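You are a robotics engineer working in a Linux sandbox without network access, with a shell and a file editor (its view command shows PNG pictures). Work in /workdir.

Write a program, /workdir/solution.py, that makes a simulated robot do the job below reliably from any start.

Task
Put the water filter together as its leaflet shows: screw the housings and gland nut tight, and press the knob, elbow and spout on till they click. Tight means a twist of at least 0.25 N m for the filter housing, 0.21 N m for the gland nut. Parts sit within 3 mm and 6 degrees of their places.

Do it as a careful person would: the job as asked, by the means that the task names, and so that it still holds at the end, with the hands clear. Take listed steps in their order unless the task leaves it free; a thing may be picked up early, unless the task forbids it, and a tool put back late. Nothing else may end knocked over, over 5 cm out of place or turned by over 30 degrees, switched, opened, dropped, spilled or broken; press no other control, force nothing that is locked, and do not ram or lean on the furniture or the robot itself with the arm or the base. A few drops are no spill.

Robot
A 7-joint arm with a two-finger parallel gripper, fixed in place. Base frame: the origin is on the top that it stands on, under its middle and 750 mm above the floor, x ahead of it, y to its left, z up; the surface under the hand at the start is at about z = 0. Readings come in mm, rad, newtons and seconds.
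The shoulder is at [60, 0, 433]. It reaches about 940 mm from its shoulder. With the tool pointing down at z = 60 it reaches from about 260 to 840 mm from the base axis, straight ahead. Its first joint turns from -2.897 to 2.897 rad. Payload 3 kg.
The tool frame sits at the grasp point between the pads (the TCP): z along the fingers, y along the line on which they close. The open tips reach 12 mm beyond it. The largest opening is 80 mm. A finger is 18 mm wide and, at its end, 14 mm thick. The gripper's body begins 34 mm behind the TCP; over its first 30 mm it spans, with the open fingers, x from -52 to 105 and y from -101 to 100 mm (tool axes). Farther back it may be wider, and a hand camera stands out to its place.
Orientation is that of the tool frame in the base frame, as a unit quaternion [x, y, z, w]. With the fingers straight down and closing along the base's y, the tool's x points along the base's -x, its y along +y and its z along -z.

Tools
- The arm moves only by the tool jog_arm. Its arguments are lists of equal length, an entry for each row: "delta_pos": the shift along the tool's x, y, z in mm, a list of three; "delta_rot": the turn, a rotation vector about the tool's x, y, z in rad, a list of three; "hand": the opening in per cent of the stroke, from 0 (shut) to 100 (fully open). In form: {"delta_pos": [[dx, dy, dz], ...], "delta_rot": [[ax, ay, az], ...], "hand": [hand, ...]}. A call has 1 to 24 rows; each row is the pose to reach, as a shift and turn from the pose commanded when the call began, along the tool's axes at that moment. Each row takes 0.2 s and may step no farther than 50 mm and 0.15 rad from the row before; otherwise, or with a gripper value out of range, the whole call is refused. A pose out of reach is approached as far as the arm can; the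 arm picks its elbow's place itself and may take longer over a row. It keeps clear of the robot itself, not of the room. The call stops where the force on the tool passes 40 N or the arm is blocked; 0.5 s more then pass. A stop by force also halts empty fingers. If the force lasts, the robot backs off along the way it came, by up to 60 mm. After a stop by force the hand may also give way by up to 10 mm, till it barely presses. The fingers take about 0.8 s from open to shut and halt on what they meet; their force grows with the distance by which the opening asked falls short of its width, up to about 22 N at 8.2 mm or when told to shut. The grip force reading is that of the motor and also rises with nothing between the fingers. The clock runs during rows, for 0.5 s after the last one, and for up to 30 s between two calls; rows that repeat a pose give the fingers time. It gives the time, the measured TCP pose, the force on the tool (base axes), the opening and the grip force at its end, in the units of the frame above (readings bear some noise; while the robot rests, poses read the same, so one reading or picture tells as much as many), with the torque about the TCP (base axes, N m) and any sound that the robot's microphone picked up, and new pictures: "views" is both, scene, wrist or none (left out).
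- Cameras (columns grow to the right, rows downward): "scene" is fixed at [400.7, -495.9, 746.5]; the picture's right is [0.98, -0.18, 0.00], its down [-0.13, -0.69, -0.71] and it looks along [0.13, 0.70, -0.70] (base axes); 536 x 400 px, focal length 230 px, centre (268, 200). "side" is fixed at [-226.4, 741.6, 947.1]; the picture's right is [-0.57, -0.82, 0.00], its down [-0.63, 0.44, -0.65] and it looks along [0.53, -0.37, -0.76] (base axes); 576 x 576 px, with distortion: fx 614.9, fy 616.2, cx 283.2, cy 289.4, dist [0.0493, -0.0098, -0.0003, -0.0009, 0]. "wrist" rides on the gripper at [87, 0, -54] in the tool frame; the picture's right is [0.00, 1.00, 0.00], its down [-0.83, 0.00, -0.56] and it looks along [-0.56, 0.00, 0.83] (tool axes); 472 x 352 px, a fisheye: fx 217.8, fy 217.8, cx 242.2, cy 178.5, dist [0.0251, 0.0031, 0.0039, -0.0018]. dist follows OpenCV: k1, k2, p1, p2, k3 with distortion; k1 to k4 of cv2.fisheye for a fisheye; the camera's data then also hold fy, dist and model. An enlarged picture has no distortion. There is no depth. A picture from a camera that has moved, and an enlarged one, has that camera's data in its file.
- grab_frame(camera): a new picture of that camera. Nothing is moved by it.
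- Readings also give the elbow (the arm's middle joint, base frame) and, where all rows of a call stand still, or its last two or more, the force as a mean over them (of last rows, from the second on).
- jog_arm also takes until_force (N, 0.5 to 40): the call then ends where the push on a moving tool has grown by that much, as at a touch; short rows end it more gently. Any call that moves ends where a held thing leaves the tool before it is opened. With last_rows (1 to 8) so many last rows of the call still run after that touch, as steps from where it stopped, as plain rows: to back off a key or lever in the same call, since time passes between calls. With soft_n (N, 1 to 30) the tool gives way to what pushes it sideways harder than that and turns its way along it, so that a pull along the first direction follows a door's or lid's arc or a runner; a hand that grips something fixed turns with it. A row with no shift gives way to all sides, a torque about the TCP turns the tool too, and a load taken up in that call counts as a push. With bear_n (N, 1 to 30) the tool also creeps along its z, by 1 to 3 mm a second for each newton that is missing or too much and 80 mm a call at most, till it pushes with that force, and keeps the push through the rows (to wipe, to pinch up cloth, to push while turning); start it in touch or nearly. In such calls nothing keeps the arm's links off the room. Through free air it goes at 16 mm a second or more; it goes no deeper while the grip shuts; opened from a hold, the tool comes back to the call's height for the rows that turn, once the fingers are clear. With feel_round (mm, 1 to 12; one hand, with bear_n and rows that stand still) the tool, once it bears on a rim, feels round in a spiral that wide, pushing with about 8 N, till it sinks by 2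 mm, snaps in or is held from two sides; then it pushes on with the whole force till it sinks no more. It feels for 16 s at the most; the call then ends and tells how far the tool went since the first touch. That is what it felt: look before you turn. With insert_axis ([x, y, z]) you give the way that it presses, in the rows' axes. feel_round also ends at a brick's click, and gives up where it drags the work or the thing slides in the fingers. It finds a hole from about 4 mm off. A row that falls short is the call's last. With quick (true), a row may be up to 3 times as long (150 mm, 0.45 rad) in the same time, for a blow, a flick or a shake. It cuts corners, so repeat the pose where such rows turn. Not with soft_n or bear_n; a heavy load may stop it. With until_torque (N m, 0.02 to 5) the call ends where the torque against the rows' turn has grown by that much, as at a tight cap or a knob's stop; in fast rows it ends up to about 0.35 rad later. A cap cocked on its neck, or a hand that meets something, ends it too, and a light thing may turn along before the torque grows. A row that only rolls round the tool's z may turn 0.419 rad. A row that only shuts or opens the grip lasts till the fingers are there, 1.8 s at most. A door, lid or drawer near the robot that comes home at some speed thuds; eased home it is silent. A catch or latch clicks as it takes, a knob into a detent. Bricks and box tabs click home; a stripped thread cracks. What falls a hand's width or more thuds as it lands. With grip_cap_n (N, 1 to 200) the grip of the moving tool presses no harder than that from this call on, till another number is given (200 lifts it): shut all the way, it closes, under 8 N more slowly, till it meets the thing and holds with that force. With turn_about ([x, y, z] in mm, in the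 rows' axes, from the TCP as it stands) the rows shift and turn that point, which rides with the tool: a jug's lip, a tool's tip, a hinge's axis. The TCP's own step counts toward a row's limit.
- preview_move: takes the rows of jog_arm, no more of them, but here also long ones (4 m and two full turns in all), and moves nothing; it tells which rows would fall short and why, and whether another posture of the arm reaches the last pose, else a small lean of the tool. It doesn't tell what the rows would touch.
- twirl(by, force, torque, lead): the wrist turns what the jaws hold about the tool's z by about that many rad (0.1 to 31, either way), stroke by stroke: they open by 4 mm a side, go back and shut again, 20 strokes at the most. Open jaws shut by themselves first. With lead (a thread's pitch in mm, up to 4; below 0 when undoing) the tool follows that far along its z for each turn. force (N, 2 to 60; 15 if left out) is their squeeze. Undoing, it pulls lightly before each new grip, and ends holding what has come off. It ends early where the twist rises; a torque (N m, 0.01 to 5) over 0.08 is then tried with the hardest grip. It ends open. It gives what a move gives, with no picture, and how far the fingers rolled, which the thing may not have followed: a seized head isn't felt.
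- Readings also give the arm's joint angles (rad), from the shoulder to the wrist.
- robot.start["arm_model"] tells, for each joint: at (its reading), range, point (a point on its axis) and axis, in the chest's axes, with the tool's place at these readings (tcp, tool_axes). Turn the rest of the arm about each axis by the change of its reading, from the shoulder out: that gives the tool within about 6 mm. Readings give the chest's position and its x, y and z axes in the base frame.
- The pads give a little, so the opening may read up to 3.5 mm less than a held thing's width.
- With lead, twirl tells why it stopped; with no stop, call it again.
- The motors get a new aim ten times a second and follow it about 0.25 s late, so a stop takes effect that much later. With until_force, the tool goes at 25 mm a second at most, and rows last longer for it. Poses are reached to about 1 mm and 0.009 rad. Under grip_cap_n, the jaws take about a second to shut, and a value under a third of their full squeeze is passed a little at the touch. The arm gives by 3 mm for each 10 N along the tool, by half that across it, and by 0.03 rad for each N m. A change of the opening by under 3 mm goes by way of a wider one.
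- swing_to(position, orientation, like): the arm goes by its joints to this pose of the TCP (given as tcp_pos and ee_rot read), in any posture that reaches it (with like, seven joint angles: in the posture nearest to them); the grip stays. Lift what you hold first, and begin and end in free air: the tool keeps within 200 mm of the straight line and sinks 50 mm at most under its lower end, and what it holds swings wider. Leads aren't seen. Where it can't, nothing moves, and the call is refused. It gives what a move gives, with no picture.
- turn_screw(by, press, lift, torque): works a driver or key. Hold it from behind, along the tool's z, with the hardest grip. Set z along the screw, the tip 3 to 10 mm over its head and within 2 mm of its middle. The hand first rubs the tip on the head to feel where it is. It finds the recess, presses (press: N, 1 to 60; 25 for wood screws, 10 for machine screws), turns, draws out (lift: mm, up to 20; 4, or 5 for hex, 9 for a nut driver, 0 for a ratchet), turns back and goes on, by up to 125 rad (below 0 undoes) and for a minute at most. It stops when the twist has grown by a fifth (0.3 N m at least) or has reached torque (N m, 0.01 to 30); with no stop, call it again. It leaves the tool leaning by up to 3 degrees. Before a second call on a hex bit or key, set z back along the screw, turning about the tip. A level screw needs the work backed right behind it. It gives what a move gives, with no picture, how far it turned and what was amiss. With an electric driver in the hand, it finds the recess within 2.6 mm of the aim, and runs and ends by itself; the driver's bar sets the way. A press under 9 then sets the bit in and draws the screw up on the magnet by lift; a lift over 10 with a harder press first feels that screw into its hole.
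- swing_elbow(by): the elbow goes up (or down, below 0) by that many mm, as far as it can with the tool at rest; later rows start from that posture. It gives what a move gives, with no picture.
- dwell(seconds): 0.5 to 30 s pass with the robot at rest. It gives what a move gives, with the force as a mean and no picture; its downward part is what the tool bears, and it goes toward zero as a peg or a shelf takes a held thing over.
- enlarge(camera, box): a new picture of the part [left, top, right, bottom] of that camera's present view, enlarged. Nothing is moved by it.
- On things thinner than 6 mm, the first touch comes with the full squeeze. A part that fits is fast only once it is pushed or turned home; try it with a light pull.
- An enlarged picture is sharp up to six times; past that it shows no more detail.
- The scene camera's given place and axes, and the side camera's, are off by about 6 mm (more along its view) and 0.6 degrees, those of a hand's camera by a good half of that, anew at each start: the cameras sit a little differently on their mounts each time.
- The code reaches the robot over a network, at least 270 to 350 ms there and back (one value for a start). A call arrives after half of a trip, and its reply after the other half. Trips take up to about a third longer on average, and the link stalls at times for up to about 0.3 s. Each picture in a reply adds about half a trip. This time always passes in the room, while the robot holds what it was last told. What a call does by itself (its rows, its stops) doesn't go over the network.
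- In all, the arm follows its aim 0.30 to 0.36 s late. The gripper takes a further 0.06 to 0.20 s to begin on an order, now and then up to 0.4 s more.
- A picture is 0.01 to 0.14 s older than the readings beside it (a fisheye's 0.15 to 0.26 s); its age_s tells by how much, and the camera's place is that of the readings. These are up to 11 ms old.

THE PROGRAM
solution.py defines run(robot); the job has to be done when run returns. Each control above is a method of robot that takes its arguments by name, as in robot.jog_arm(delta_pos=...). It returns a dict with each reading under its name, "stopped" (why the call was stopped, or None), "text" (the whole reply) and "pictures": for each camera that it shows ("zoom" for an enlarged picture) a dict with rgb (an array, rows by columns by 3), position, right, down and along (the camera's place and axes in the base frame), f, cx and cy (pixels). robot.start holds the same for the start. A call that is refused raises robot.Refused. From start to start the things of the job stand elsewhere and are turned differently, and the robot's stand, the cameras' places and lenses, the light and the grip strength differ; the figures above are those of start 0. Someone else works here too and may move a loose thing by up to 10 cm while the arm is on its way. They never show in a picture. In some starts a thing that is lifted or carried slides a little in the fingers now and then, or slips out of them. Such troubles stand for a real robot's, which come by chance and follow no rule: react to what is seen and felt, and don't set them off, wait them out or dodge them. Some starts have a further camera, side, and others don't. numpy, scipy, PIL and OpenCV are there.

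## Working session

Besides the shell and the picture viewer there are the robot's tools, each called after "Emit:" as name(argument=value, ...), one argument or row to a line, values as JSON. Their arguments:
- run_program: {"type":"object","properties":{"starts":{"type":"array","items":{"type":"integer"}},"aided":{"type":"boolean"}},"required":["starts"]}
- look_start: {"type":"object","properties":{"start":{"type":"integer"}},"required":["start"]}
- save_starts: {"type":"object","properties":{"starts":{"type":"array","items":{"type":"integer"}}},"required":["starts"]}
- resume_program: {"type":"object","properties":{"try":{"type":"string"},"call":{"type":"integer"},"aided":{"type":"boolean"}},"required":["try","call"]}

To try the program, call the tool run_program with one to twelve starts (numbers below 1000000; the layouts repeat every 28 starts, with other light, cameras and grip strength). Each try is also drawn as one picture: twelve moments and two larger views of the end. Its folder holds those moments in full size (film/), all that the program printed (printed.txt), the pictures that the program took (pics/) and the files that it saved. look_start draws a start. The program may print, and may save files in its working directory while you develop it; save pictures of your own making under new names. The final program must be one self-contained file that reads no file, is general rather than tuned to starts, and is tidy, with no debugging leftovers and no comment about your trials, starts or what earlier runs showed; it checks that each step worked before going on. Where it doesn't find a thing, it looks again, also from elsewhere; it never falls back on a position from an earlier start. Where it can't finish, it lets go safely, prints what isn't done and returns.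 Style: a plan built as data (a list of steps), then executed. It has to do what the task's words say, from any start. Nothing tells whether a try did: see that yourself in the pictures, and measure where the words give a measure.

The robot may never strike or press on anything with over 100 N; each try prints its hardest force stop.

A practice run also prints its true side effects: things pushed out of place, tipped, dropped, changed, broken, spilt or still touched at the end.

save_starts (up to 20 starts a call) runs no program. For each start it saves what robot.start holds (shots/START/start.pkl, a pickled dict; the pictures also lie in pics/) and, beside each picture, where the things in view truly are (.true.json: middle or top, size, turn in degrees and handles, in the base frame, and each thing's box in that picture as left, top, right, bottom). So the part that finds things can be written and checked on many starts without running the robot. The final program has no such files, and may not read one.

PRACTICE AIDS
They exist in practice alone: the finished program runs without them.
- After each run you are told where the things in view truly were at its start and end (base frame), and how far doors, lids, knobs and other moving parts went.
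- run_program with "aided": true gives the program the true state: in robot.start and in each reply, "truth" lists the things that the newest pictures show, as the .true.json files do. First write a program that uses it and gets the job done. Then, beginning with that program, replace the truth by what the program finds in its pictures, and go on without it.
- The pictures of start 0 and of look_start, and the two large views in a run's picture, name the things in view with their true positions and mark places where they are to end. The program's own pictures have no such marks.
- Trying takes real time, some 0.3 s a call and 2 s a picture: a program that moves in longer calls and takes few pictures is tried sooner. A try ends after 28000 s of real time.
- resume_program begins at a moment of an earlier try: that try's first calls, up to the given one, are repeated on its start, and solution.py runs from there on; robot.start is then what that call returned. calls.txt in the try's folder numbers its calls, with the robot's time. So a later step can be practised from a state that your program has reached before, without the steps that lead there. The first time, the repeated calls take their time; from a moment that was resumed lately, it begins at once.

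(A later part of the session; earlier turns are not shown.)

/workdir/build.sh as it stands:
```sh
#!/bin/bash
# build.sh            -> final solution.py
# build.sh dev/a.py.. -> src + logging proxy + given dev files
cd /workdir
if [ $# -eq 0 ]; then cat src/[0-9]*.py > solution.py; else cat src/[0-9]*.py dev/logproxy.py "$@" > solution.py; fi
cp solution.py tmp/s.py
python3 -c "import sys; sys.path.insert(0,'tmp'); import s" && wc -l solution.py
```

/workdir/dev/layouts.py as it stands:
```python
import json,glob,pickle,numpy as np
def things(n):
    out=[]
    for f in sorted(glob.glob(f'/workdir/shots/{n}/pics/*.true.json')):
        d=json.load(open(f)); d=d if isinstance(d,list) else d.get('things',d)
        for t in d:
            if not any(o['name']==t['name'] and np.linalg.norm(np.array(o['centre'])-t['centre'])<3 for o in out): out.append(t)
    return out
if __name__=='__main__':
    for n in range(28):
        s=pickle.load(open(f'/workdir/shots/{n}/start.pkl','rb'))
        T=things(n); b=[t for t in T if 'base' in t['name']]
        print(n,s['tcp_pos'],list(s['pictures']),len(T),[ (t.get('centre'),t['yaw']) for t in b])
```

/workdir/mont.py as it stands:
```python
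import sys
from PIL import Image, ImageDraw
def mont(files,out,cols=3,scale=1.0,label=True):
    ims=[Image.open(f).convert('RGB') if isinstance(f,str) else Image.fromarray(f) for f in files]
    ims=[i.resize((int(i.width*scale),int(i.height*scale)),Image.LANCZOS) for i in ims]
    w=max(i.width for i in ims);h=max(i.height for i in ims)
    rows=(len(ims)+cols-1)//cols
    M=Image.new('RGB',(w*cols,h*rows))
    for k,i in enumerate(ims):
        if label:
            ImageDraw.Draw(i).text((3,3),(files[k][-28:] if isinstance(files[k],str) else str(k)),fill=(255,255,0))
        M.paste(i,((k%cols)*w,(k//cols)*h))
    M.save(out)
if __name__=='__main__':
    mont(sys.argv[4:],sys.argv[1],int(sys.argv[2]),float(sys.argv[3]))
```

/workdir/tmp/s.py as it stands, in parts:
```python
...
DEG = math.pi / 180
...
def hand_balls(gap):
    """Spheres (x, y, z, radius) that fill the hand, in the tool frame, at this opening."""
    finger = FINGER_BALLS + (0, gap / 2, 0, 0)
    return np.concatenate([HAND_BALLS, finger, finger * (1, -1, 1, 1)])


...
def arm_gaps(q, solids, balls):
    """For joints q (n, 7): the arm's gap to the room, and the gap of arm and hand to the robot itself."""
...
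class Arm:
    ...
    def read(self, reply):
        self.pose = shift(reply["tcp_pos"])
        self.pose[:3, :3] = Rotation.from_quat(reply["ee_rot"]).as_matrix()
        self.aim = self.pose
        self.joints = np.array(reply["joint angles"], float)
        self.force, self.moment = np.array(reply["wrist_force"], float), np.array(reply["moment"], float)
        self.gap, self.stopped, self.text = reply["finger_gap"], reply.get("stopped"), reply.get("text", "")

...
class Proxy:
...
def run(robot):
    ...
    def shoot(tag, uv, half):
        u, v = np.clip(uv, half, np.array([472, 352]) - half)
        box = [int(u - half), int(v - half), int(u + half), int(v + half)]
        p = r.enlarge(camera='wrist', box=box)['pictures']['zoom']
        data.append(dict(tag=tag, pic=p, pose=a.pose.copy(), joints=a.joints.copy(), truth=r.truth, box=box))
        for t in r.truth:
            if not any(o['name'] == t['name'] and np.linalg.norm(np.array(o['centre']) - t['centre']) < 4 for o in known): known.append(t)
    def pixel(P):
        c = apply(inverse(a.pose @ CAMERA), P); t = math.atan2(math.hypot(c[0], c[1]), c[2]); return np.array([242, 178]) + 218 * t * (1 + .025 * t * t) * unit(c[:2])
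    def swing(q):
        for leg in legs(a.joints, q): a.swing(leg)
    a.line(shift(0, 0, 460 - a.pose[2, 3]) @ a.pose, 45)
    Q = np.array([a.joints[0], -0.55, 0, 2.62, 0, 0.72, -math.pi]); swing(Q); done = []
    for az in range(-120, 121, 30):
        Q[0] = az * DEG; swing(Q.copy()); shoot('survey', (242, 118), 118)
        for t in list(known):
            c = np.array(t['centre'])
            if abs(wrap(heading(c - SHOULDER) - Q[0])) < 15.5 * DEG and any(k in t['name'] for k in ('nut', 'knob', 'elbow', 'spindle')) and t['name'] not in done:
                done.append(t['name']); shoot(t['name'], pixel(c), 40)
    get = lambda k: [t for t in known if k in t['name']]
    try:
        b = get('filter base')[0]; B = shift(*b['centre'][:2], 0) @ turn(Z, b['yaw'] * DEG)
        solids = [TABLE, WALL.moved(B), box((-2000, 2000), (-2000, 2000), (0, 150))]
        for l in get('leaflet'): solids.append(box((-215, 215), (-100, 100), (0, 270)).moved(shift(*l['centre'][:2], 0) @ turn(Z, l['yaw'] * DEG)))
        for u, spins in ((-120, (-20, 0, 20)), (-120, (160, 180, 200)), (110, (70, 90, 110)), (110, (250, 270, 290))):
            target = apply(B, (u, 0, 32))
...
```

View /workdir/tmp/a.png

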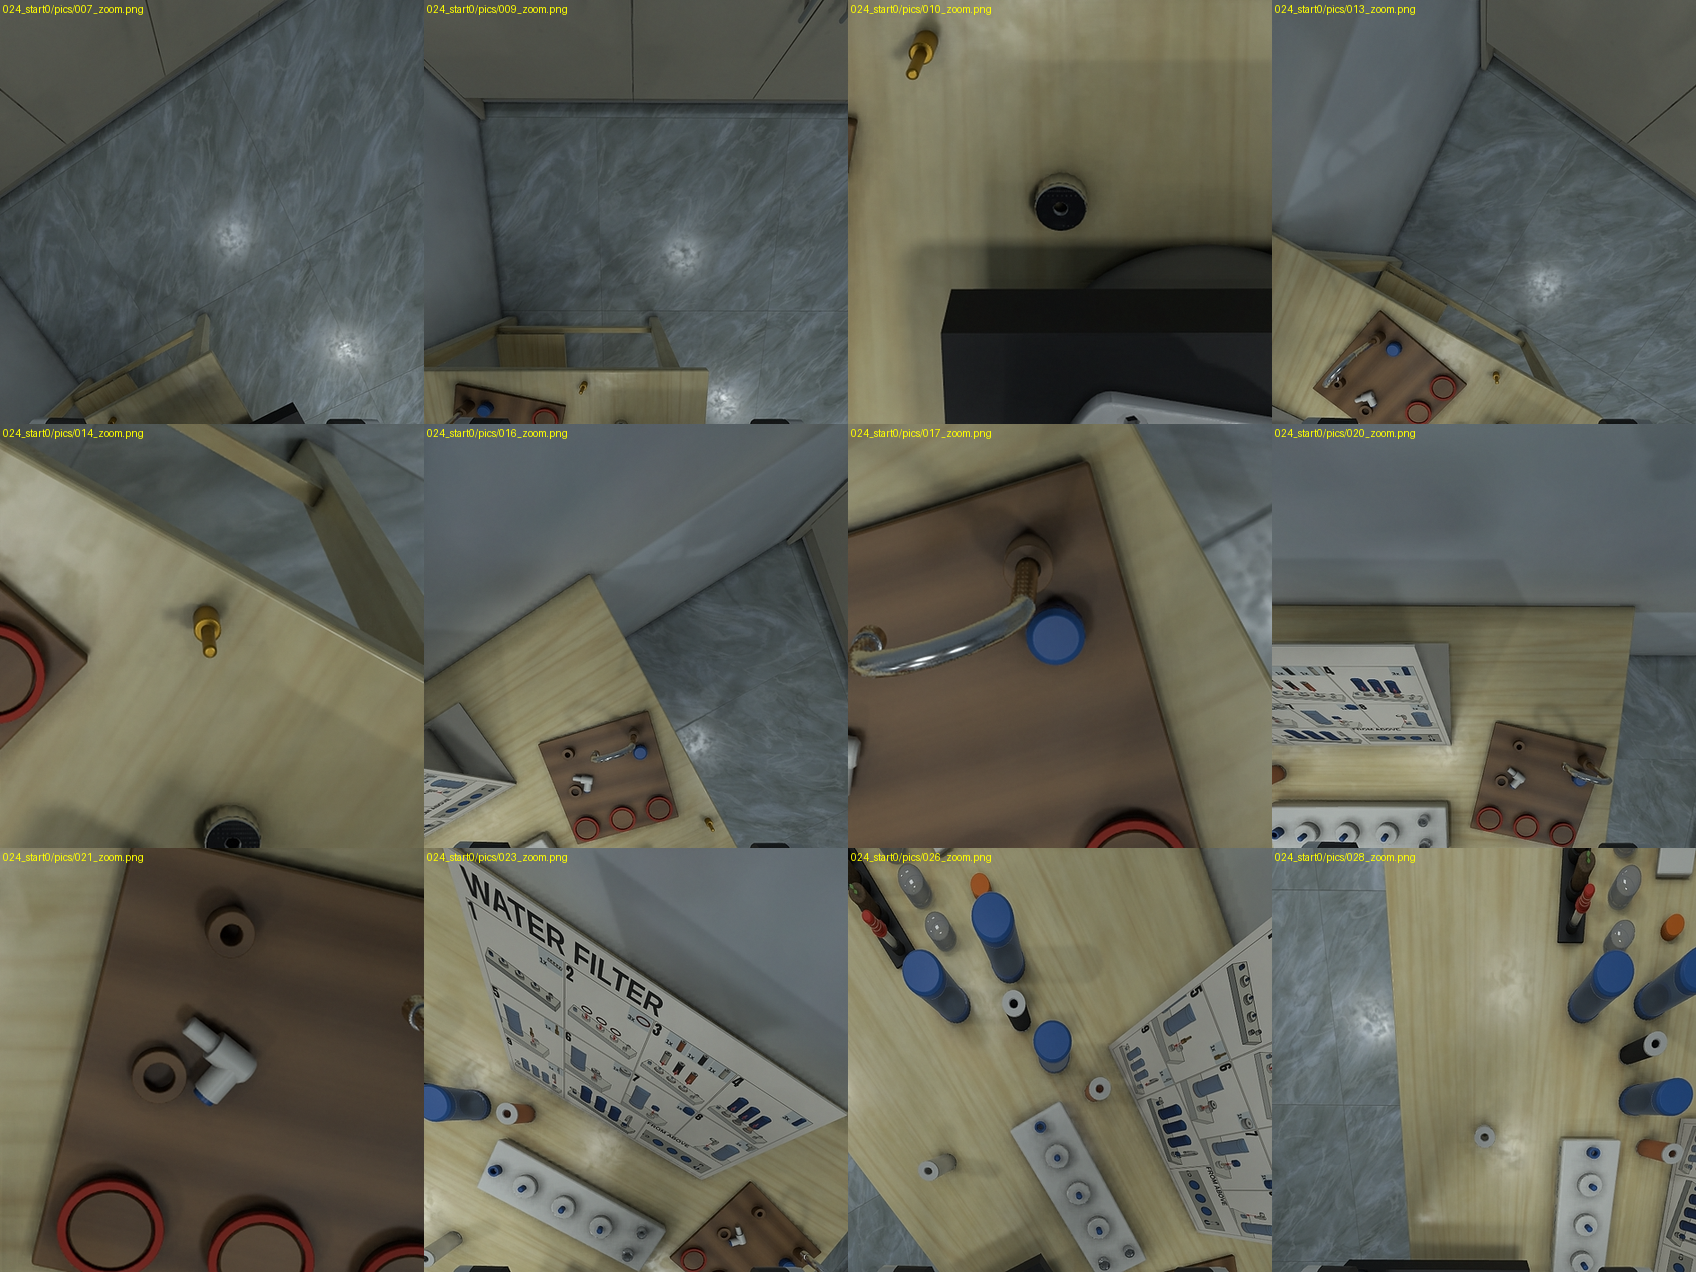

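```bash
cd /workdir; cat runs/024_start0/pics/007_zoom.json; python3 - <<'EOF'
import re
s=open('dev/survey.py').read()
s=s.replace("for az in range(-120, 121, 30):","for az in range(-126, 109, 26):").replace("shoot('survey', (242, 118), 118)","shoot('outer', (242, 100), 100); shoot('inner', (242, 186), 84)").replace("< 15.5 * DEG","< 13.5 * DEG")
open('dev/survey.py','w').write(s)
EOF
./build.sh dev/survey.py; python3 -c "
import sys; sys.path.insert(0,'tmp')
from s import *
print(arm_gaps(np.array([[a*DEG,-0.55,0,2.62,0,.72,-math.pi] for a in (-150,-126,-60,-30,0,100,108,114,120)]),[],hand_balls(80)))"
```

```text
{"position": [-189.9, -431.7, 550.4], "right": [-0.8678, 0.4969, -0.0012], "down": [0.4821, 0.8425, 0.2405], "along": [0.1205, 0.2081, -0.9706], "f": 301.9, "cx": 236.3, "cy": 369.4, "age_s": 0.22}625 solution.py
(array([50., 50., 50., 50., 50., 50., 50., 50., 50.]), array([ 50.  ,  50.  ,  50.  ,  50.  ,  50.  ,  35.04,   0.57, -23.27, -41.2 ]))
```

Emit:
run_program(
  starts=[0,1,2,3,4,5,6,7,8,9,10,11],
  aided=true,
)

```text
start 0: the program ran to its end; ended at 44 s after 37 calls; force stops 0; side effects: none; picture: runs/025_start0/film.png
truly, at the start (base frame, mm): seal ring middle [287.0, -13.0, 20.0], turned -103.0 degrees; white cartridge middle [64.0, 453.0, 43.0], turned -124.0 degrees; seal ring middle [270.0, -91.0, 20.0], turned -103.0 degrees; black cartridge middle [326.0, 598.0, 43.0], turned 14.0 degrees; seal ring middle [252.0, -169.0, 20.0], turned -103.0 degrees; orange cartridge middle [382.0, 427.0, 43.0], turned 23.0 degrees; valve spindle middle [168.0, -245.0, 22.0], turned -122.0 degrees; filter housing middle [237.0, 677.0, 60.0], turned -158.0 degrees; filter housing middle [347.0, 518.0, 60.0], turned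 32.0 degrees; filter housing middle [353.0, 683.0, 60.0], turned 45.0 degrees; gland nut middle [90.0, -143.0, 7.0], turned 77.0 degrees; valve knob middle [377.0, -195.0, 20.0], turned 86.0 degrees; swivel spout middle [421.0, -169.0, 86.0], turned 167.0 degrees; inlet elbow middle [378.0, -60.0, 18.0], turned -39.0 degrees; water filter leaflet middle [538.0, 275.0, 133.0], turned -90.0 degrees; filter base middle [265.0, 260.0, 32.0], turned -90.0 degrees
truly, at the end (base frame, mm): seal ring middle [287.0, -13.0, 20.0], turned -103.0 degrees; white cartridge middle [64.0, 453.0, 43.0], turned -124.0 degrees; seal ring middle [270.0, -91.0, 20.0], turned -103.0 degrees; black cartridge middle [326.0, 598.0, 43.0], turned 14.0 degrees; seal ring middle [252.0, -169.0, 20.0], turned -103.0 degrees; orange cartridge middle [382.0, 427.0, 43.0], turned 23.0 degrees; valve spindle middle [168.0, -245.0, 22.0], turned -122.0 degrees; filter housing middle [237.0, 677.0, 60.0], turned -158.0 degrees; filter housing middle [347.0, 518.0, 60.0], turned 32.0 degrees; filter housing middle [353.0, 683.0, 60.0], turned 45.0 degrees; gland nut middle [90.0, -143.0, 7.0], turned 77.0 degrees; valve knob middle [377.0, -195.0, 20.0], turned 86.0 degrees; swivel spout middle [421.0, -169.0, 86.0], turned 167.0 degrees; inlet elbow middle [378.0, -60.0, 18.0], turned -39.0 degrees

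start 1: the program ran to its end; ended at 45 s after 37 calls; force stops 0; side effects: none; picture: runs/025_start1/film.png
truly, at the start (base frame, mm): seal ring middle [540.0, 170.0, 20.0], turned 0.0 degrees; white cartridge middle [220.0, 76.0, 43.0], turned -10.0 degrees; seal ring middle [620.0, 170.0, 20.0], turned 0.0 degrees; black cartridge middle [107.0, 340.0, 43.0], turned -126.0 degrees; seal ring middle [700.0, 170.0, 20.0], turned 0.0 degrees; orange cartridge middle [377.0, 315.0, 43.0], turned -53.0 degrees; valve spindle middle [570.0, 75.0, 22.0], turned -100.0 degrees; filter housing middle [-133.0, 342.0, 60.0], turned 51.0 degrees; filter housing middle [252.0, 341.0, 60.0], turned 157.0 degrees; filter housing middle [46.0, 450.0, 60.0], turned -91.0 degrees; gland nut middle [630.0, 469.0, 7.0], turned 119.0 degrees; valve knob middle [648.0, 417.0, 10.0], turned -173.0 degrees; swivel spout middle [662.0, 335.0, 86.0], turned -90.0 degrees; inlet elbow middle [750.0, 148.0, 11.0], turned 102.0 degrees; filter base middle [290.0, 215.0, 32.0], turned 0.0 degrees; filter parts board middle [620.0, 252.0, 22.0], turned 0.0 degrees
truly, at the end (base frame, mm): seal ring middle [540.0, 170.0, 20.0], turned 0.0 degrees; white cartridge middle [220.0, 76.0, 43.0], turned -10.0 degrees; seal ring middle [620.0, 170.0, 20.0], turned 0.0 degrees; black cartridge middle [107.0, 340.0, 43.0], turned -126.0 degrees; seal ring middle [700.0, 170.0, 20.0], turned 0.0 degrees; orange cartridge middle [377.0, 315.0, 43.0], turned -53.0 degrees; valve spindle middle [570.0, 75.0, 22.0], turned -100.0 degrees; filter housing middle [-133.0, 342.0, 60.0], turned 51.0 degrees; filter housing middle [252.0, 341.0, 60.0], turned 157.0 degrees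; filter housing middle [46.0, 450.0, 60.0], turned -91.0 degrees; gland nut middle [630.0, 469.0, 7.0], turned 119.0 degrees; valve knob middle [648.0, 417.0, 10.0], turned -173.0 degrees; swivel spout middle [662.0, 335.0, 86.0], turned -90.0 degrees; inlet elbow middle [750.0, 148.0, 11.0], turned 102.0 degrees

start 2: the program ran to its end; ended at 36 s after 36 calls; force stops 0; side effects: none; picture: runs/025_start2/film.png
truly, at the start (base frame, mm): seal ring middle [21.0, -290.0, 20.0], turned -135.0 degrees; white cartridge middle [383.0, 195.0, 43.0], turned 107.0 degrees; seal ring middle [-35.0, -346.0, 20.0], turned -135.0 degrees; black cartridge middle [532.0, 146.0, 43.0], turned 135.0 degrees; seal ring middle [-92.0, -403.0, 20.0], turned -135.0 degrees; orange cartridge middle [507.0, -35.0, 43.0], turned -126.0 degrees; valve spindle middle [0.0, -409.0, 32.0], turned 112.0 degrees; filter housing middle [212.0, 71.0, 60.0], turned 129.0 degrees; filter housing middle [471.0, 212.0, 60.0], turned 39.0 degrees; filter housing middle [406.0, -154.0, 60.0], turned -179.0 degrees; gland nut middle [-80.0, -284.0, 7.0], turned 87.0 degrees; valve knob middle [-211.0, -359.0, 10.0], turned 94.0 degrees; swivel spout middle [52.0, -493.0, 86.0], turned 135.0 degrees; inlet elbow middle [191.0, -466.0, 8.0], turned -106.0 degrees; water filter leaflet middle [444.0, -365.0, 133.0], turned -137.0 degrees; filter parts board middle [23.0, -405.0, 22.0], turned -135.0 degrees
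truly, at the end (base frame, mm): seal ring middle [21.0, -290.0, 20.0], turned -135.0 degrees; white cartridge middle [383.0, 195.0, 43.0], turned 107.0 degrees; seal ring middle [-35.0, -346.0, 20.0], turned -135.0 degrees; black cartridge middle [532.0, 146.0, 43.0], turned 135.0 degrees; seal ring middle [-92.0, -403.0, 20.0], turned -135.0 degrees; orange cartridge middle [507.0, -35.0, 43.0], turned -126.0 degrees; valve spindle middle [0.0, -409.0, 32.0], turned 112.0 degrees; filter housing middle [212.0, 71.0, 60.0], turned 129.0 degrees; filter housing middle [471.0, 212.0, 60.0], turned 39.0 degrees; filter housing middle [406.0, -154.0, 60.0], turned -179.0 degrees; gland nut middle [-80.0, -284.0, 7.0], turned 87.0 degrees; valve knob middle [-211.0, -359.0, 10.0], turned 94.0 degrees; swivel spout middle [52.0, -493.0, 86.0], turned 135.0 degrees; inlet elbow middle [191.0, -466.0, 8.0], turned -106.0 degrees

start 3: the program ran to its end; ended at 38 s after 36 calls; force stops 0; side effects: none; picture: runs/025_start3/film.png
truly, at the start (base frame, mm): seal ring middle [172.0, -164.0, 20.0], turned 179.0 degrees; white cartridge middle [766.0, -27.0, 43.0], turned -68.0 degrees; seal ring middle [93.0, -162.0, 20.0], turned 179.0 degrees; black cartridge middle [655.0, -395.0, 43.0], turned 33.0 degrees; seal ring middle [13.0, -160.0, 20.0], turned 179.0 degrees; orange cartridge middle [508.0, -110.0, 43.0], turned -32.0 degrees; valve spindle middle [288.0, -326.0, 22.0], turned 160.0 degrees; filter housing middle [700.0, -117.0, 60.0], turned 79.0 degrees; filter housing middle [643.0, -282.0, 60.0], turned 78.0 degrees; filter housing middle [743.0, -303.0, 60.0], turned -56.0 degrees; gland nut middle [386.0, -315.0, 7.0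], turned 32.0 degrees; valve knob middle [-66.0, -212.0, 10.0], turned -65.0 degrees; swivel spout middle [47.0, -326.0, 86.0], turned 89.0 degrees; inlet elbow middle [185.0, -325.0, 18.0], turned 163.0 degrees; filter parts board middle [91.0, -245.0, 22.0], turned 179.0 degrees; water filter leaflet middle [363.0, -530.0, 133.0], turned -178.0 degrees
truly, at the end (base frame, mm): seal ring middle [172.0, -164.0, 20.0], turned 179.0 degrees; white cartridge middle [766.0, -27.0, 43.0], turned -68.0 degrees; seal ring middle [93.0, -162.0, 20.0], turned 179.0 degrees; black cartridge middle [655.0, -395.0, 43.0], turned 33.0 degrees; seal ring middle [13.0, -160.0, 20.0], turned 179.0 degrees; orange cartridge middle [508.0, -110.0, 43.0], turned -32.0 degrees; valve spindle middle [288.0, -326.0, 22.0], turned 160.0 degrees; filter housing middle [700.0, -117.0, 60.0], turned 79.0 degrees; filter housing middle [643.0, -282.0, 60.0], turned 78.0 degrees; filter housing middle [743.0, -303.0, 60.0], turned -56.0 degrees; gland nut middle [386.0, -315.0, 7.0], turned 32.0 degrees; valve knob middle [-66.0, -212.0, 10.0], turned -65.0 degrees; swivel spout middle [47.0, -326.0, 86.0], turned 89.0 degrees; inlet elbow middle [185.0, -325.0, 18.0], turned 163.0 degrees

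start 4: the program ran to its end; ended at 40 s after 36 calls; force stops 0; side effects: none; picture: runs/025_start4/film.png
truly, at the start (base frame, mm): seal ring middle [30.0, -253.0, 20.0], turned -124.0 degrees; white cartridge middle [524.0, -16.0, 43.0], turned 31.0 degrees; seal ring middle [-15.0, -319.0, 20.0], turned -124.0 degrees; black cartridge middle [351.0, 272.0, 43.0], turned -141.0 degrees; seal ring middle [-60.0, -385.0, 20.0], turned -124.0 degrees; orange cartridge middle [473.0, 94.0, 43.0], turned 124.0 degrees; valve spindle middle [297.0, -309.0, 22.0], turned 55.0 degrees; filter housing middle [212.0, 128.0, 60.0], turned -35.0 degrees; filter housing middle [635.0, 184.0, 60.0], turned -150.0 degrees; filter housing middle [533.0, 235.0, 60.0], turned -65.0 degrees; gland nut middle [28.0, -461.0, 17.0], turned 56.0 degrees; valve knob middle [-30.0, -446.0, 20.0], turned -38.0 degrees; swivel spout middle [98.0, -446.0, 86.0], turned 146.0 degrees; inlet elbow middle [115.0, -488.0, 13.0], turned 123.0 degrees; water filter leaflet middle [568.0, -215.0, 133.0], turned -131.0 degrees; filter base middle [301.0, -74.0, 32.0], turned -135.0 degrees
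truly, at the end (base frame, mm): seal ring middle [30.0, -253.0, 20.0], turned -124.0 degrees; white cartridge middle [524.0, -16.0, 43.0], turned 31.0 degrees; seal ring middle [-15.0, -319.0, 20.0], turned -124.0 degrees; black cartridge middle [351.0, 272.0, 43.0], turned -141.0 degrees; seal ring middle [-60.0, -385.0, 20.0], turned -124.0 degrees; orange cartridge middle [473.0, 94.0, 43.0], turned 124.0 degrees; valve spindle middle [297.0, -309.0, 22.0], turned 55.0 degrees; filter housing middle [212.0, 128.0, 60.0], turned -35.0 degrees; filter housing middle [635.0, 184.0, 60.0], turned -150.0 degrees; filter housing middle [533.0, 235.0, 60.0], turned -65.0 degrees; gland nut middle [28.0, -461.0, 17.0], turned 56.0 degrees; valve knob middle [-30.0, -446.0, 20.0], turned -38.0 degrees; swivel spout middle [98.0, -446.0, 86.0], turned 146.0 degrees; inlet elbow middle [115.0, -488.0, 13.0], turned 123.0 degrees

start 5: the program ran to its end; ended at 38 s after 36 calls; force stops 0; side effects: none; picture: runs/025_start5/film.png
truly, at the start (base frame, mm): seal ring middle [79.0, -223.0, 20.0], turned -133.0 degrees; white cartridge middle [565.0, 262.0, 43.0], turned -41.0 degrees; seal ring middle [24.0, -282.0, 20.0], turned -133.0 degrees; black cartridge middle [689.0, 127.0, 43.0], turned -30.0 degrees; seal ring middle [-30.0, -340.0, 20.0], turned -133.0 degrees; orange cartridge middle [412.0, 226.0, 43.0], turned 179.0 degrees; valve spindle middle [369.0, -153.0, 22.0], turned -86.0 degrees; filter housing middle [220.0, 39.0, 60.0], turned -124.0 degrees; filter housing middle [472.0, 168.0, 60.0], turned -1.0 degrees; filter housing middle [366.0, 318.0, 60.0], turned 55.0 degrees; gland nut middle [257.0, -453.0, 7.0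], turned -27.0 degrees; valve knob middle [-58.0, -188.0, 10.0], turned 58.0 degrees; swivel spout middle [117.0, -425.0, 86.0], turned 137.0 degrees; inlet elbow middle [196.0, -305.0, 18.0], turned 107.0 degrees; water filter leaflet middle [526.0, -253.0, 133.0], turned -128.0 degrees
truly, at the end (base frame, mm): seal ring middle [79.0, -223.0, 20.0], turned -133.0 degrees; white cartridge middle [565.0, 262.0, 43.0], turned -41.0 degrees; seal ring middle [24.0, -282.0, 20.0], turned -133.0 degrees; black cartridge middle [689.0, 127.0, 43.0], turned -30.0 degrees; seal ring middle [-30.0, -340.0, 20.0], turned -133.0 degrees; orange cartridge middle [412.0, 226.0, 43.0], turned 179.0 degrees; valve spindle middle [369.0, -153.0, 22.0], turned -86.0 degrees; filter housing middle [220.0, 39.0, 60.0], turned -124.0 degrees; filter housing middle [472.0, 168.0, 60.0], turned -1.0 degrees; filter housing middle [366.0, 318.0, 60.0], turned 55.0 degrees; gland nut middle [257.0, -453.0, 7.0], turned -27.0 degrees; valve knob middle [-58.0, -188.0, 10.0], turned 58.0 degrees; swivel spout middle [117.0, -425.0, 86.0], turned 137.0 degrees; inlet elbow middle [196.0, -305.0, 18.0], turned 107.0 degrees

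start 6: the program ran to its end; ended at 41 s after 37 calls; force stops 0; side effects: none; picture: runs/025_start6/film.png
truly, at the start (base frame, mm): seal ring middle [92.0, -219.0, 20.0], turned -135.0 degrees; white cartridge middle [431.0, 287.0, 43.0], turned -115.0 degrees; seal ring middle [35.0, -276.0, 20.0], turned -135.0 degrees; black cartridge middle [228.0, 139.0, 43.0], turned 3.0 degrees; seal ring middle [-21.0, -332.0, 20.0], turned -135.0 degrees; orange cartridge middle [537.0, 17.0, 43.0], turned 27.0 degrees; valve spindle middle [180.0, -320.0, 32.0], turned -156.0 degrees; filter housing middle [602.0, 211.0, 60.0], turned 138.0 degrees; filter housing middle [785.0, 85.0, 60.0], turned -156.0 degrees; filter housing middle [528.0, 141.0, 60.0], turned 140.0 degrees; gland nut middle [-5.0, -183.0, 7.0], turned 73.0 degrees; valve knob middle [-150.0, -196.0, 10.0], turned -156.0 degrees; swivel spout middle [122.0, -422.0, 86.0], turned 135.0 degrees; inlet elbow middle [-42.0, -446.0, 8.0], turned -58.0 degrees; grow dome middle [670.0, 274.0, 19.0], turned -135.0 degrees; level float middle [633.0, 343.0, 45.0], turned -135.0 degrees
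truly, at the end (base frame, mm): seal ring middle [92.0, -219.0, 20.0], turned -135.0 degrees; white cartridge middle [431.0, 287.0, 43.0], turned -115.0 degrees; seal ring middle [35.0, -276.0, 20.0], turned -135.0 degrees; black cartridge middle [228.0, 139.0, 43.0], turned 3.0 degrees; seal ring middle [-21.0, -332.0, 20.0], turned -135.0 degrees; orange cartridge middle [537.0, 17.0, 43.0], turned 27.0 degrees; valve spindle middle [180.0, -320.0, 32.0], turned -156.0 degrees; filter housing middle [602.0, 211.0, 60.0], turned 138.0 degrees; filter housing middle [785.0, 85.0, 60.0], turned -156.0 degrees; filter housing middle [528.0, 141.0, 60.0], turned 140.0 degrees; gland nut middle [-5.0, -183.0, 7.0], turned 73.0 degrees; valve knob middle [-150.0, -196.0, 10.0], turned -156.0 degrees; swivel spout middle [122.0, -422.0, 86.0], turned 135.0 degrees; inlet elbow middle [-42.0, -446.0, 8.0], turned -58.0 degrees

start 7: the program ran to its end; ended at 39 s after 36 calls; force stops 0; side effects: none; picture: runs/025_start7/film.png
truly, at the start (base frame, mm): seal ring middle [14.0, -307.0, 20.0], turned -135.0 degrees; white cartridge middle [432.0, -141.0, 43.0], turned 25.0 degrees; seal ring middle [-43.0, -364.0, 20.0], turned -135.0 degrees; black cartridge middle [412.0, 10.0, 43.0], turned -52.0 degrees; seal ring middle [-99.0, -421.0, 20.0], turned -135.0 degrees; orange cartridge middle [312.0, 178.0, 43.0], turned -94.0 degrees; valve spindle middle [308.0, -266.0, 22.0], turned 138.0 degrees; filter housing middle [272.0, 89.0, 60.0], turned -61.0 degrees; filter housing middle [576.0, -129.0, 60.0], turned 68.0 degrees; filter housing middle [433.0, 107.0, 60.0], turned -119.0 degrees; gland nut middle [173.0, -609.0, 7.0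], turned -90.0 degrees; valve knob middle [-46.0, -573.0, 10.0], turned 40.0 degrees; swivel spout middle [45.0, -509.0, 86.0], turned 135.0 degrees; inlet elbow middle [-106.0, -519.0, 8.0], turned 176.0 degrees; water filter leaflet middle [397.0, -398.0, 133.0], turned -134.0 degrees; filter base middle [230.0, -145.0, 32.0], turned -135.0 degrees
truly, at the end (base frame, mm): seal ring middle [14.0, -307.0, 20.0], turned -135.0 degrees; white cartridge middle [432.0, -141.0, 43.0], turned 25.0 degrees; seal ring middle [-43.0, -364.0, 20.0], turned -135.0 degrees; black cartridge middle [412.0, 10.0, 43.0], turned -52.0 degrees; seal ring middle [-99.0, -421.0, 20.0], turned -135.0 degrees; orange cartridge middle [312.0, 178.0, 43.0], turned -94.0 degrees; valve spindle middle [308.0, -266.0, 22.0], turned 138.0 degrees; filter housing middle [272.0, 89.0, 60.0], turned -61.0 degrees; filter housing middle [576.0, -129.0, 60.0], turned 68.0 degrees; filter housing middle [433.0, 107.0, 60.0], turned -119.0 degrees; gland nut middle [173.0, -609.0, 7.0], turned -90.0 degrees; valve knob middle [-46.0, -573.0, 10.0], turned 40.0 degrees; swivel spout middle [45.0, -509.0, 86.0], turned 135.0 degrees; inlet elbow middle [-106.0, -519.0, 8.0], turned 176.0 degrees

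start 8: the program ran to its end; ended at 43 s after 37 calls; force stops 0; side effects: none; picture: runs/025_start8/film.png
truly, at the start (base frame, mm): seal ring middle [113.0, -188.0, 20.0], turned -86.0 degrees; white cartridge middle [71.0, 562.0, 43.0], turned 60.0 degrees; seal ring middle [118.0, -268.0, 20.0], turned -86.0 degrees; black cartridge middle [87.0, 367.0, 43.0], turned -144.0 degrees; seal ring middle [123.0, -348.0, 20.0], turned -86.0 degrees; orange cartridge middle [434.0, 353.0, 43.0], turned -131.0 degrees; valve spindle middle [172.0, -287.0, 32.0], turned 177.0 degrees; filter housing middle [463.0, 451.0, 60.0], turned -51.0 degrees; filter housing middle [386.0, 173.0, 60.0], turned 65.0 degrees; filter housing middle [251.0, 355.0, 60.0], turned 99.0 degrees; gland nut middle [388.0, -60.0, 7.0], turned 51.0 degrees; valve knob middle [479.0, -253.0, 10.0], turned 8.0 degrees; swivel spout middle [286.0, -299.0, 86.0], turned -176.0 degrees; inlet elbow middle [378.0, 87.0, 8.0], turned -1.0 degrees; water filter leaflet middle [540.0, 81.0, 133.0], turned -90.0 degrees; filter base middle [265.0, 110.0, 32.0], turned -90.0 degrees
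truly, at the end (base frame, mm): seal ring middle [113.0, -188.0, 20.0], turned -86.0 degrees; white cartridge middle [71.0, 562.0, 43.0], turned 60.0 degrees; seal ring middle [118.0, -268.0, 20.0], turned -86.0 degrees; black cartridge middle [87.0, 367.0, 43.0], turned -144.0 degrees; seal ring middle [123.0, -348.0, 20.0], turned -86.0 degrees; orange cartridge middle [434.0, 353.0, 43.0], turned -131.0 degrees; valve spindle middle [172.0, -287.0, 32.0], turned 177.0 degrees; filter housing middle [463.0, 451.0, 60.0], turned -51.0 degrees; filter housing middle [386.0, 173.0, 60.0], turned 65.0 degrees; filter housing middle [251.0, 355.0, 60.0], turned 99.0 degrees; gland nut middle [388.0, -60.0, 7.0], turned 51.0 degrees; valve knob middle [479.0, -253.0, 10.0], turned 8.0 degrees; swivel spout middle [286.0, -299.0, 86.0], turned -176.0 degrees; inlet elbow middle [378.0, 87.0, 8.0], turned -1.0 degrees

start 9: the program ran to its end; ended at 41 s after 37 calls; force stops 0; side effects: none; picture: runs/025_start9/film.png
truly, at the start (base frame, mm): seal ring middle [202.0, -204.0, 20.0], turned -84.0 degrees; white cartridge middle [397.0, 157.0, 43.0], turned -142.0 degrees; seal ring middle [211.0, -284.0, 20.0], turned -84.0 degrees; black cartridge middle [396.0, 281.0, 43.0], turned -10.0 degrees; seal ring middle [219.0, -363.0, 20.0], turned -84.0 degrees; orange cartridge middle [514.0, 398.0, 43.0], turned -26.0 degrees; valve spindle middle [365.0, 59.0, 22.0], turned -80.0 degrees; filter housing middle [355.0, 366.0, 60.0], turned -159.0 degrees; filter housing middle [145.0, 335.0, 60.0], turned -90.0 degrees; filter housing middle [31.0, 404.0, 60.0], turned -126.0 degrees; gland nut middle [307.0, -436.0, 7.0], turned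 -94.0 degrees; valve knob middle [333.0, -255.0, 20.0], turned 24.0 degrees; swivel spout middle [379.0, -307.0, 86.0], turned -174.0 degrees; inlet elbow middle [482.0, -249.0, 8.0], turned 151.0 degrees; water filter leaflet middle [552.0, 64.0, 133.0], turned -89.0 degrees; filter parts board middle [293.0, -275.0, 22.0], turned -84.0 degrees
truly, at the end (base frame, mm): seal ring middle [202.0, -204.0, 20.0], turned -84.0 degrees; white cartridge middle [397.0, 157.0, 43.0], turned -142.0 degrees; seal ring middle [211.0, -284.0, 20.0], turned -84.0 degrees; black cartridge middle [396.0, 281.0, 43.0], turned -10.0 degrees; seal ring middle [219.0, -363.0, 20.0], turned -84.0 degrees; orange cartridge middle [514.0, 398.0, 43.0], turned -26.0 degrees; valve spindle middle [365.0, 59.0, 22.0], turned -80.0 degrees; filter housing middle [355.0, 366.0, 60.0], turned -159.0 degrees; filter housing middle [145.0, 335.0, 60.0], turned -90.0 degrees; filter housing middle [31.0, 404.0, 60.0], turned -126.0 degrees; gland nut middle [307.0, -436.0, 7.0], turned -94.0 degrees; valve knob middle [333.0, -255.0, 20.0], turned 24.0 degrees; swivel spout middle [379.0, -307.0, 86.0], turned -174.0 degrees; inlet elbow middle [482.0, -249.0, 8.0], turned 151.0 degrees

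start 10: the program ran to its end; ended at 40 s after 37 calls; force stops 0; side effects: none; picture: runs/025_start10/film.png
truly, at the start (base frame, mm): seal ring middle [27.0, -286.0, 20.0], turned -140.0 degrees; white cartridge middle [570.0, -115.0, 43.0], turned 93.0 degrees; seal ring middle [-34.0, -337.0, 20.0], turned -140.0 degrees; black cartridge middle [291.0, 242.0, 43.0], turned -70.0 degrees; seal ring middle [-96.0, -388.0, 20.0], turned -140.0 degrees; orange cartridge middle [461.0, 9.0, 43.0], turned -138.0 degrees; valve spindle middle [80.0, -400.0, 32.0], turned -86.0 degrees; filter housing middle [294.0, -250.0, 60.0], turned -100.0 degrees; filter housing middle [220.0, 111.0, 60.0], turned -145.0 degrees; filter housing middle [597.0, -10.0, 60.0], turned 9.0 degrees; gland nut middle [168.0, -390.0, 14.0], turned -60.0 degrees; valve knob middle [-198.0, -337.0, 10.0], turned -70.0 degrees; swivel spout middle [38.0, -491.0, 86.0], turned 130.0 degrees; inlet elbow middle [-79.0, -492.0, 12.0], turned -170.0 degrees; water filter leaflet middle [428.0, -356.0, 133.0], turned -132.0 degrees; filter base middle [230.0, -145.0, 32.0], turned -135.0 degrees
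truly, at the end (base frame, mm): seal ring middle [27.0, -286.0, 20.0], turned -140.0 degrees; white cartridge middle [570.0, -115.0, 43.0], turned 93.0 degrees; seal ring middle [-34.0, -337.0, 20.0], turned -140.0 degrees; black cartridge middle [291.0, 242.0, 43.0], turned -70.0 degrees; seal ring middle [-96.0, -388.0, 20.0], turned -140.0 degrees; orange cartridge middle [461.0, 9.0, 43.0], turned -138.0 degrees; valve spindle middle [80.0, -400.0, 32.0], turned -86.0 degrees; filter housing middle [294.0, -250.0, 60.0], turned -100.0 degrees; filter housing middle [220.0, 111.0, 60.0], turned -145.0 degrees; filter housing middle [597.0, -10.0, 60.0], turned 9.0 degrees; gland nut middle [168.0, -390.0, 14.0], turned -60.0 degrees; valve knob middle [-198.0, -337.0, 10.0], turned -70.0 degrees; swivel spout middle [38.0, -491.0, 86.0], turned 130.0 degrees; inlet elbow middle [-79.0, -492.0, 12.0], turned -170.0 degrees

start 11: the program ran to its end; ended at 40 s after 36 calls; force stops 0; side effects: none; picture: runs/025_start11/film.png
truly, at the start (base frame, mm): seal ring middle [46.0, -236.0, 20.0], turned -137.0 degrees; white cartridge middle [439.0, 98.0, 43.0], turned 13.0 degrees; seal ring middle [-13.0, -290.0, 20.0], turned -137.0 degrees; black cartridge middle [258.0, 65.0, 43.0], turned -16.0 degrees; seal ring middle [-71.0, -345.0, 20.0], turned -137.0 degrees; orange cartridge middle [260.0, 196.0, 43.0], turned -47.0 degrees; valve spindle middle [81.0, -595.0, 22.0], turned -164.0 degrees; filter housing middle [611.0, -96.0, 60.0], turned -47.0 degrees; filter housing middle [488.0, -57.0, 60.0], turned -15.0 degrees; filter housing middle [540.0, 126.0, 60.0], turned -147.0 degrees; gland nut middle [95.0, -330.0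, 17.0], turned -61.0 degrees; valve knob middle [284.0, -241.0, 10.0], turned -18.0 degrees; swivel spout middle [69.0, -439.0, 86.0], turned 133.0 degrees; inlet elbow middle [-54.0, -481.0, 8.0], turned -77.0 degrees; water filter leaflet middle [438.0, -355.0, 133.0], turned -141.0 degrees; filter parts board middle [43.0, -350.0, 22.0], turned -137.0 degrees
truly, at the end (base frame, mm): seal ring middle [46.0, -236.0, 20.0], turned -137.0 degrees; white cartridge middle [439.0, 98.0, 43.0], turned 13.0 degrees; seal ring middle [-13.0, -290.0, 20.0], turned -137.0 degrees; black cartridge middle [258.0, 65.0, 43.0], turned -16.0 degrees; seal ring middle [-71.0, -345.0, 20.0], turned -137.0 degrees; orange cartridge middle [260.0, 196.0, 43.0], turned -47.0 degrees; valve spindle middle [81.0, -595.0, 22.0], turned -164.0 degrees; filter housing middle [611.0, -96.0, 60.0], turned -47.0 degrees; filter housing middle [488.0, -57.0, 60.0], turned -15.0 degrees; filter housing middle [540.0, 126.0, 60.0], turned -147.0 degrees; gland nut middle [95.0, -330.0, 17.0], turned -61.0 degrees; valve knob middle [284.0, -241.0, 10.0], turned -18.0 degrees; swivel spout middle [69.0, -439.0, 86.0], turned 133.0 degrees; inlet elbow middle [-54.0, -481.0, 8.0], turned -77.0 degrees
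```

```bash
cd /workdir; grep -l -E "REFUSED|Traceback|no view" runs/025*/out.txt; du -sh runs; df -h /workdir | tail -1
```

```text
runs/025_start0/out.txt
runs/025_start1/out.txt
runs/025_start10/out.txt
runs/025_start11/out.txt
runs/025_start2/out.txt
runs/025_start3/out.txt
runs/025_start4/out.txt
runs/025_start5/out.txt
runs/025_start6/out.txt
runs/025_start7/out.txt
runs/025_start8/out.txt
runs/025_start9/out.txt
563M	runs
/dev/vda        252G  2.0G   80G   3% /
```

```bash
cd /workdir; tail -12 runs/025_start0/out.txt | cut -c1-220; grep -h -E "REFUSED|Error|no view" runs/025*/out.txt | cut -c1-150| sort | uniq -c; du -sh runs/025_start0 runs/025_start0/*
```

```text
  #18 swing  > t27 p 464.2,-162.7,469.6 F 0.4,0,-0.1 M -0.01,-0.01,0.01 g 80.1  
  #23 swing  > t31 p 494.7,30.5,469.9 F -0.9,0.3,-0.2 M -0.04,0,0.02 g 80.1  
  #26 swing  > t34 p 437.4,218.5,470 F -0.6,1.3,-0.2 M 0.01,-0.01,0 g 80.1  
  #29 swing  > t37 p 303.3,361.6,469.8 F 0.3,0,-1 M -0.03,0.04,-0.03 g 80.1  
  #32 swing  > t40 p 120.3,431.9,469.7 F -0.5,-0.2,-0.1 M -0.01,0,0 g 80.1  
  #35 swing  > t43 p -74.8,414.6,470 F 0.4,-0.6,-0.1 M 0,0.01,0 g 80.1  
Traceback (most recent call last):
  File "solution.py", line 612, in run
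    b = get('filter base')[0]; B = shift(*b['centre'][:2], 0) @ turn(Z, b['yaw'] * DEG)
        ~~~~~~~~~~~~~~~~~~^^^
IndexError: list index out of range

     12 IndexError: list index out of range
28M	runs/025_start0
```

```bash
cd /workdir; ls -la runs/025_start0 | head -20; python3 - <<'EOF'
import pickle
d=pickle.load(open('runs/025_start0/survey.pkl','rb'))
print([t['name'] for t in d['known']])
for v in d['views']: print(v['tag'],len(v['truth']),[t['name'][:9] for t in v['truth']][-4:], v['pic']['f'],v['pic']['cx'],v['pic']['cy'])
EOF
```

```text
total 18956
drwxr-xr-x  4 agent agent     4096 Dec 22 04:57 .
drwxr-xr-x 38 agent agent     4096 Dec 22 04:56 ..
-rw-r--r--  1 agent agent      667 Jan  1  1970 calls.txt
drwxr-xr-x  2 agent agent     4096 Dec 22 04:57 film
-rw-r--r--  1 agent agent  1104006 Jan  1  1970 film.png
-rw-r--r--  1 agent agent     1268 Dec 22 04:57 out.txt
drwxr-xr-x  2 agent agent     4096 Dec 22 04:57 pics
-rw-r--r--  1 agent agent        0 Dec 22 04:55 printed.txt
-rw-r--r--  1 agent agent    29335 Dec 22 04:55 solution.py
-rw-r--r--  1 agent agent 18247249 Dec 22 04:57 survey.pkl
['seal ring', 'white cartridge', 'seal ring', 'black cartridge', 'seal ring', 'orange cartridge', 'valve spindle', 'filter housing', 'filter housing', 'filter housing', 'gland nut', 'valve knob', 'swivel spout', 'inlet elbow', 'water filter leaflet']
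outer 14 ['gland nut', 'valve kno', 'swivel sp', 'inlet elb'] 370.0 236.3 426.8
inner 14 ['gland nut', 'valve kno', 'swivel sp', 'inlet elb'] 549.5 236.5 212.9
outer 14 ['gland nut', 'valve kno', 'swivel sp', 'inlet elb'] 370.0 236.3 426.8
inner 14 ['gland nut', 'valve kno', 'swivel sp', 'inlet elb'] 549.5 236.5 212.9
outer 14 ['gland nut', 'valve kno', 'swivel sp', 'inlet elb'] 370.0 236.3 426.8
inner 14 ['gland nut', 'valve kno', 'swivel sp', 'inlet elb'] 549.5 236.5 212.9
valve spindle 14 ['gland nut', 'valve kno', 'swivel sp', 'inlet elb'] 1211.2 321.0 13.8
gland nut 14 ['gland nut', 'valve kno', 'swivel sp', 'inlet elb'] 1123.2 219.3 -169.2
outer 14 ['gland nut', 'valve kno', 'swivel sp', 'inlet elb'] 370.0 236.3 426.8
inner 14 ['gland nut', 'valve kno', 'swivel sp', 'inlet elb'] 549.5 236.5 212.9
outer 14 ['gland nut', 'valve kno', 'swivel sp', 'inlet elb'] 370.0 236.3 426.8
inner 14 ['gland nut', 'valve kno', 'swivel sp', 'inlet elb'] 549.5 236.5 212.9
valve knob 14 ['gland nut', 'valve kno', 'swivel sp', 'inlet elb'] 1236.8 94.3 245.1
inlet elbow 14 ['gland nut', 'valve kno', 'swivel sp', 'inlet elb'] 1227.5 386.2 130.8
outer 14 ['gland nut', 'valve kno', 'swivel sp', 'inlet elb'] 370.0 236.3 426.8
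inner 14 ['gland nut', 'valve kno', 'swivel sp', 'inlet elb'] 549.5 236.5 212.9
outer 15 ['valve kno', 'swivel sp', 'inlet elb', 'water fil'] 370.0 236.3 426.8
inner 15 ['valve kno', 'swivel sp', 'inlet elb', 'water fil'] 549.5 236.5 212.9
outer 14 ['gland nut', 'valve kno', 'swivel sp', 'inlet elb'] 370.0 236.3 426.8
inner 14 ['gland nut', 'valve kno', 'swivel sp', 'inlet elb'] 549.5 236.5 212.9
outer 14 ['gland nut', 'valve kno', 'swivel sp', 'inlet elb'] 370.0 236.3 426.8
inner 14 ['gland nut', 'valve kno', 'swivel sp', 'inlet elb'] 549.5 236.5 212.9
outer 14 ['gland nut', 'valve kno', 'swivel sp', 'inlet elb'] 370.0 236.3 426.8
inner 14 ['gland nut', 'valve kno', 'swivel sp', 'inlet elb'] 549.5 236.5 212.9
```

```bash
cd /workdir; cat > dev/data.py <<'EOF'
import sys,glob,pickle,json,time
sys.path[:0]=['/workdir/tmp','/workdir/dev','/workdir']
import numpy as np, cv2
from mont import mont
from layouts import things
np.set_printoptions(precision=2,suppress=True,linewidth=200)
def survey(n):
    return pickle.load(open(sorted(glob.glob(f'/workdir/runs/*_start{n}/survey.pkl'))[-1],'rb'))
EOF
python3 - <<'EOF'
import sys; sys.path.insert(0,'dev')
from data import *
ims=[]
for n in range(12):
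    d=survey(n); V=[v for v in d['views'] if v['tag']=='inner']
    ring=[t for t in d['known'] if 'ring' in t['name']][0]['centre']
    az=np.arctan2(ring[1],ring[0]-60)
    v=min(V,key=lambda v:abs(v['joints'][0]-az-0.1)); ims.append(v['pic']['rgb'])
mont(ims,'tmp/a.png',4,0.95)
EOF
```

```text
(no output)
```

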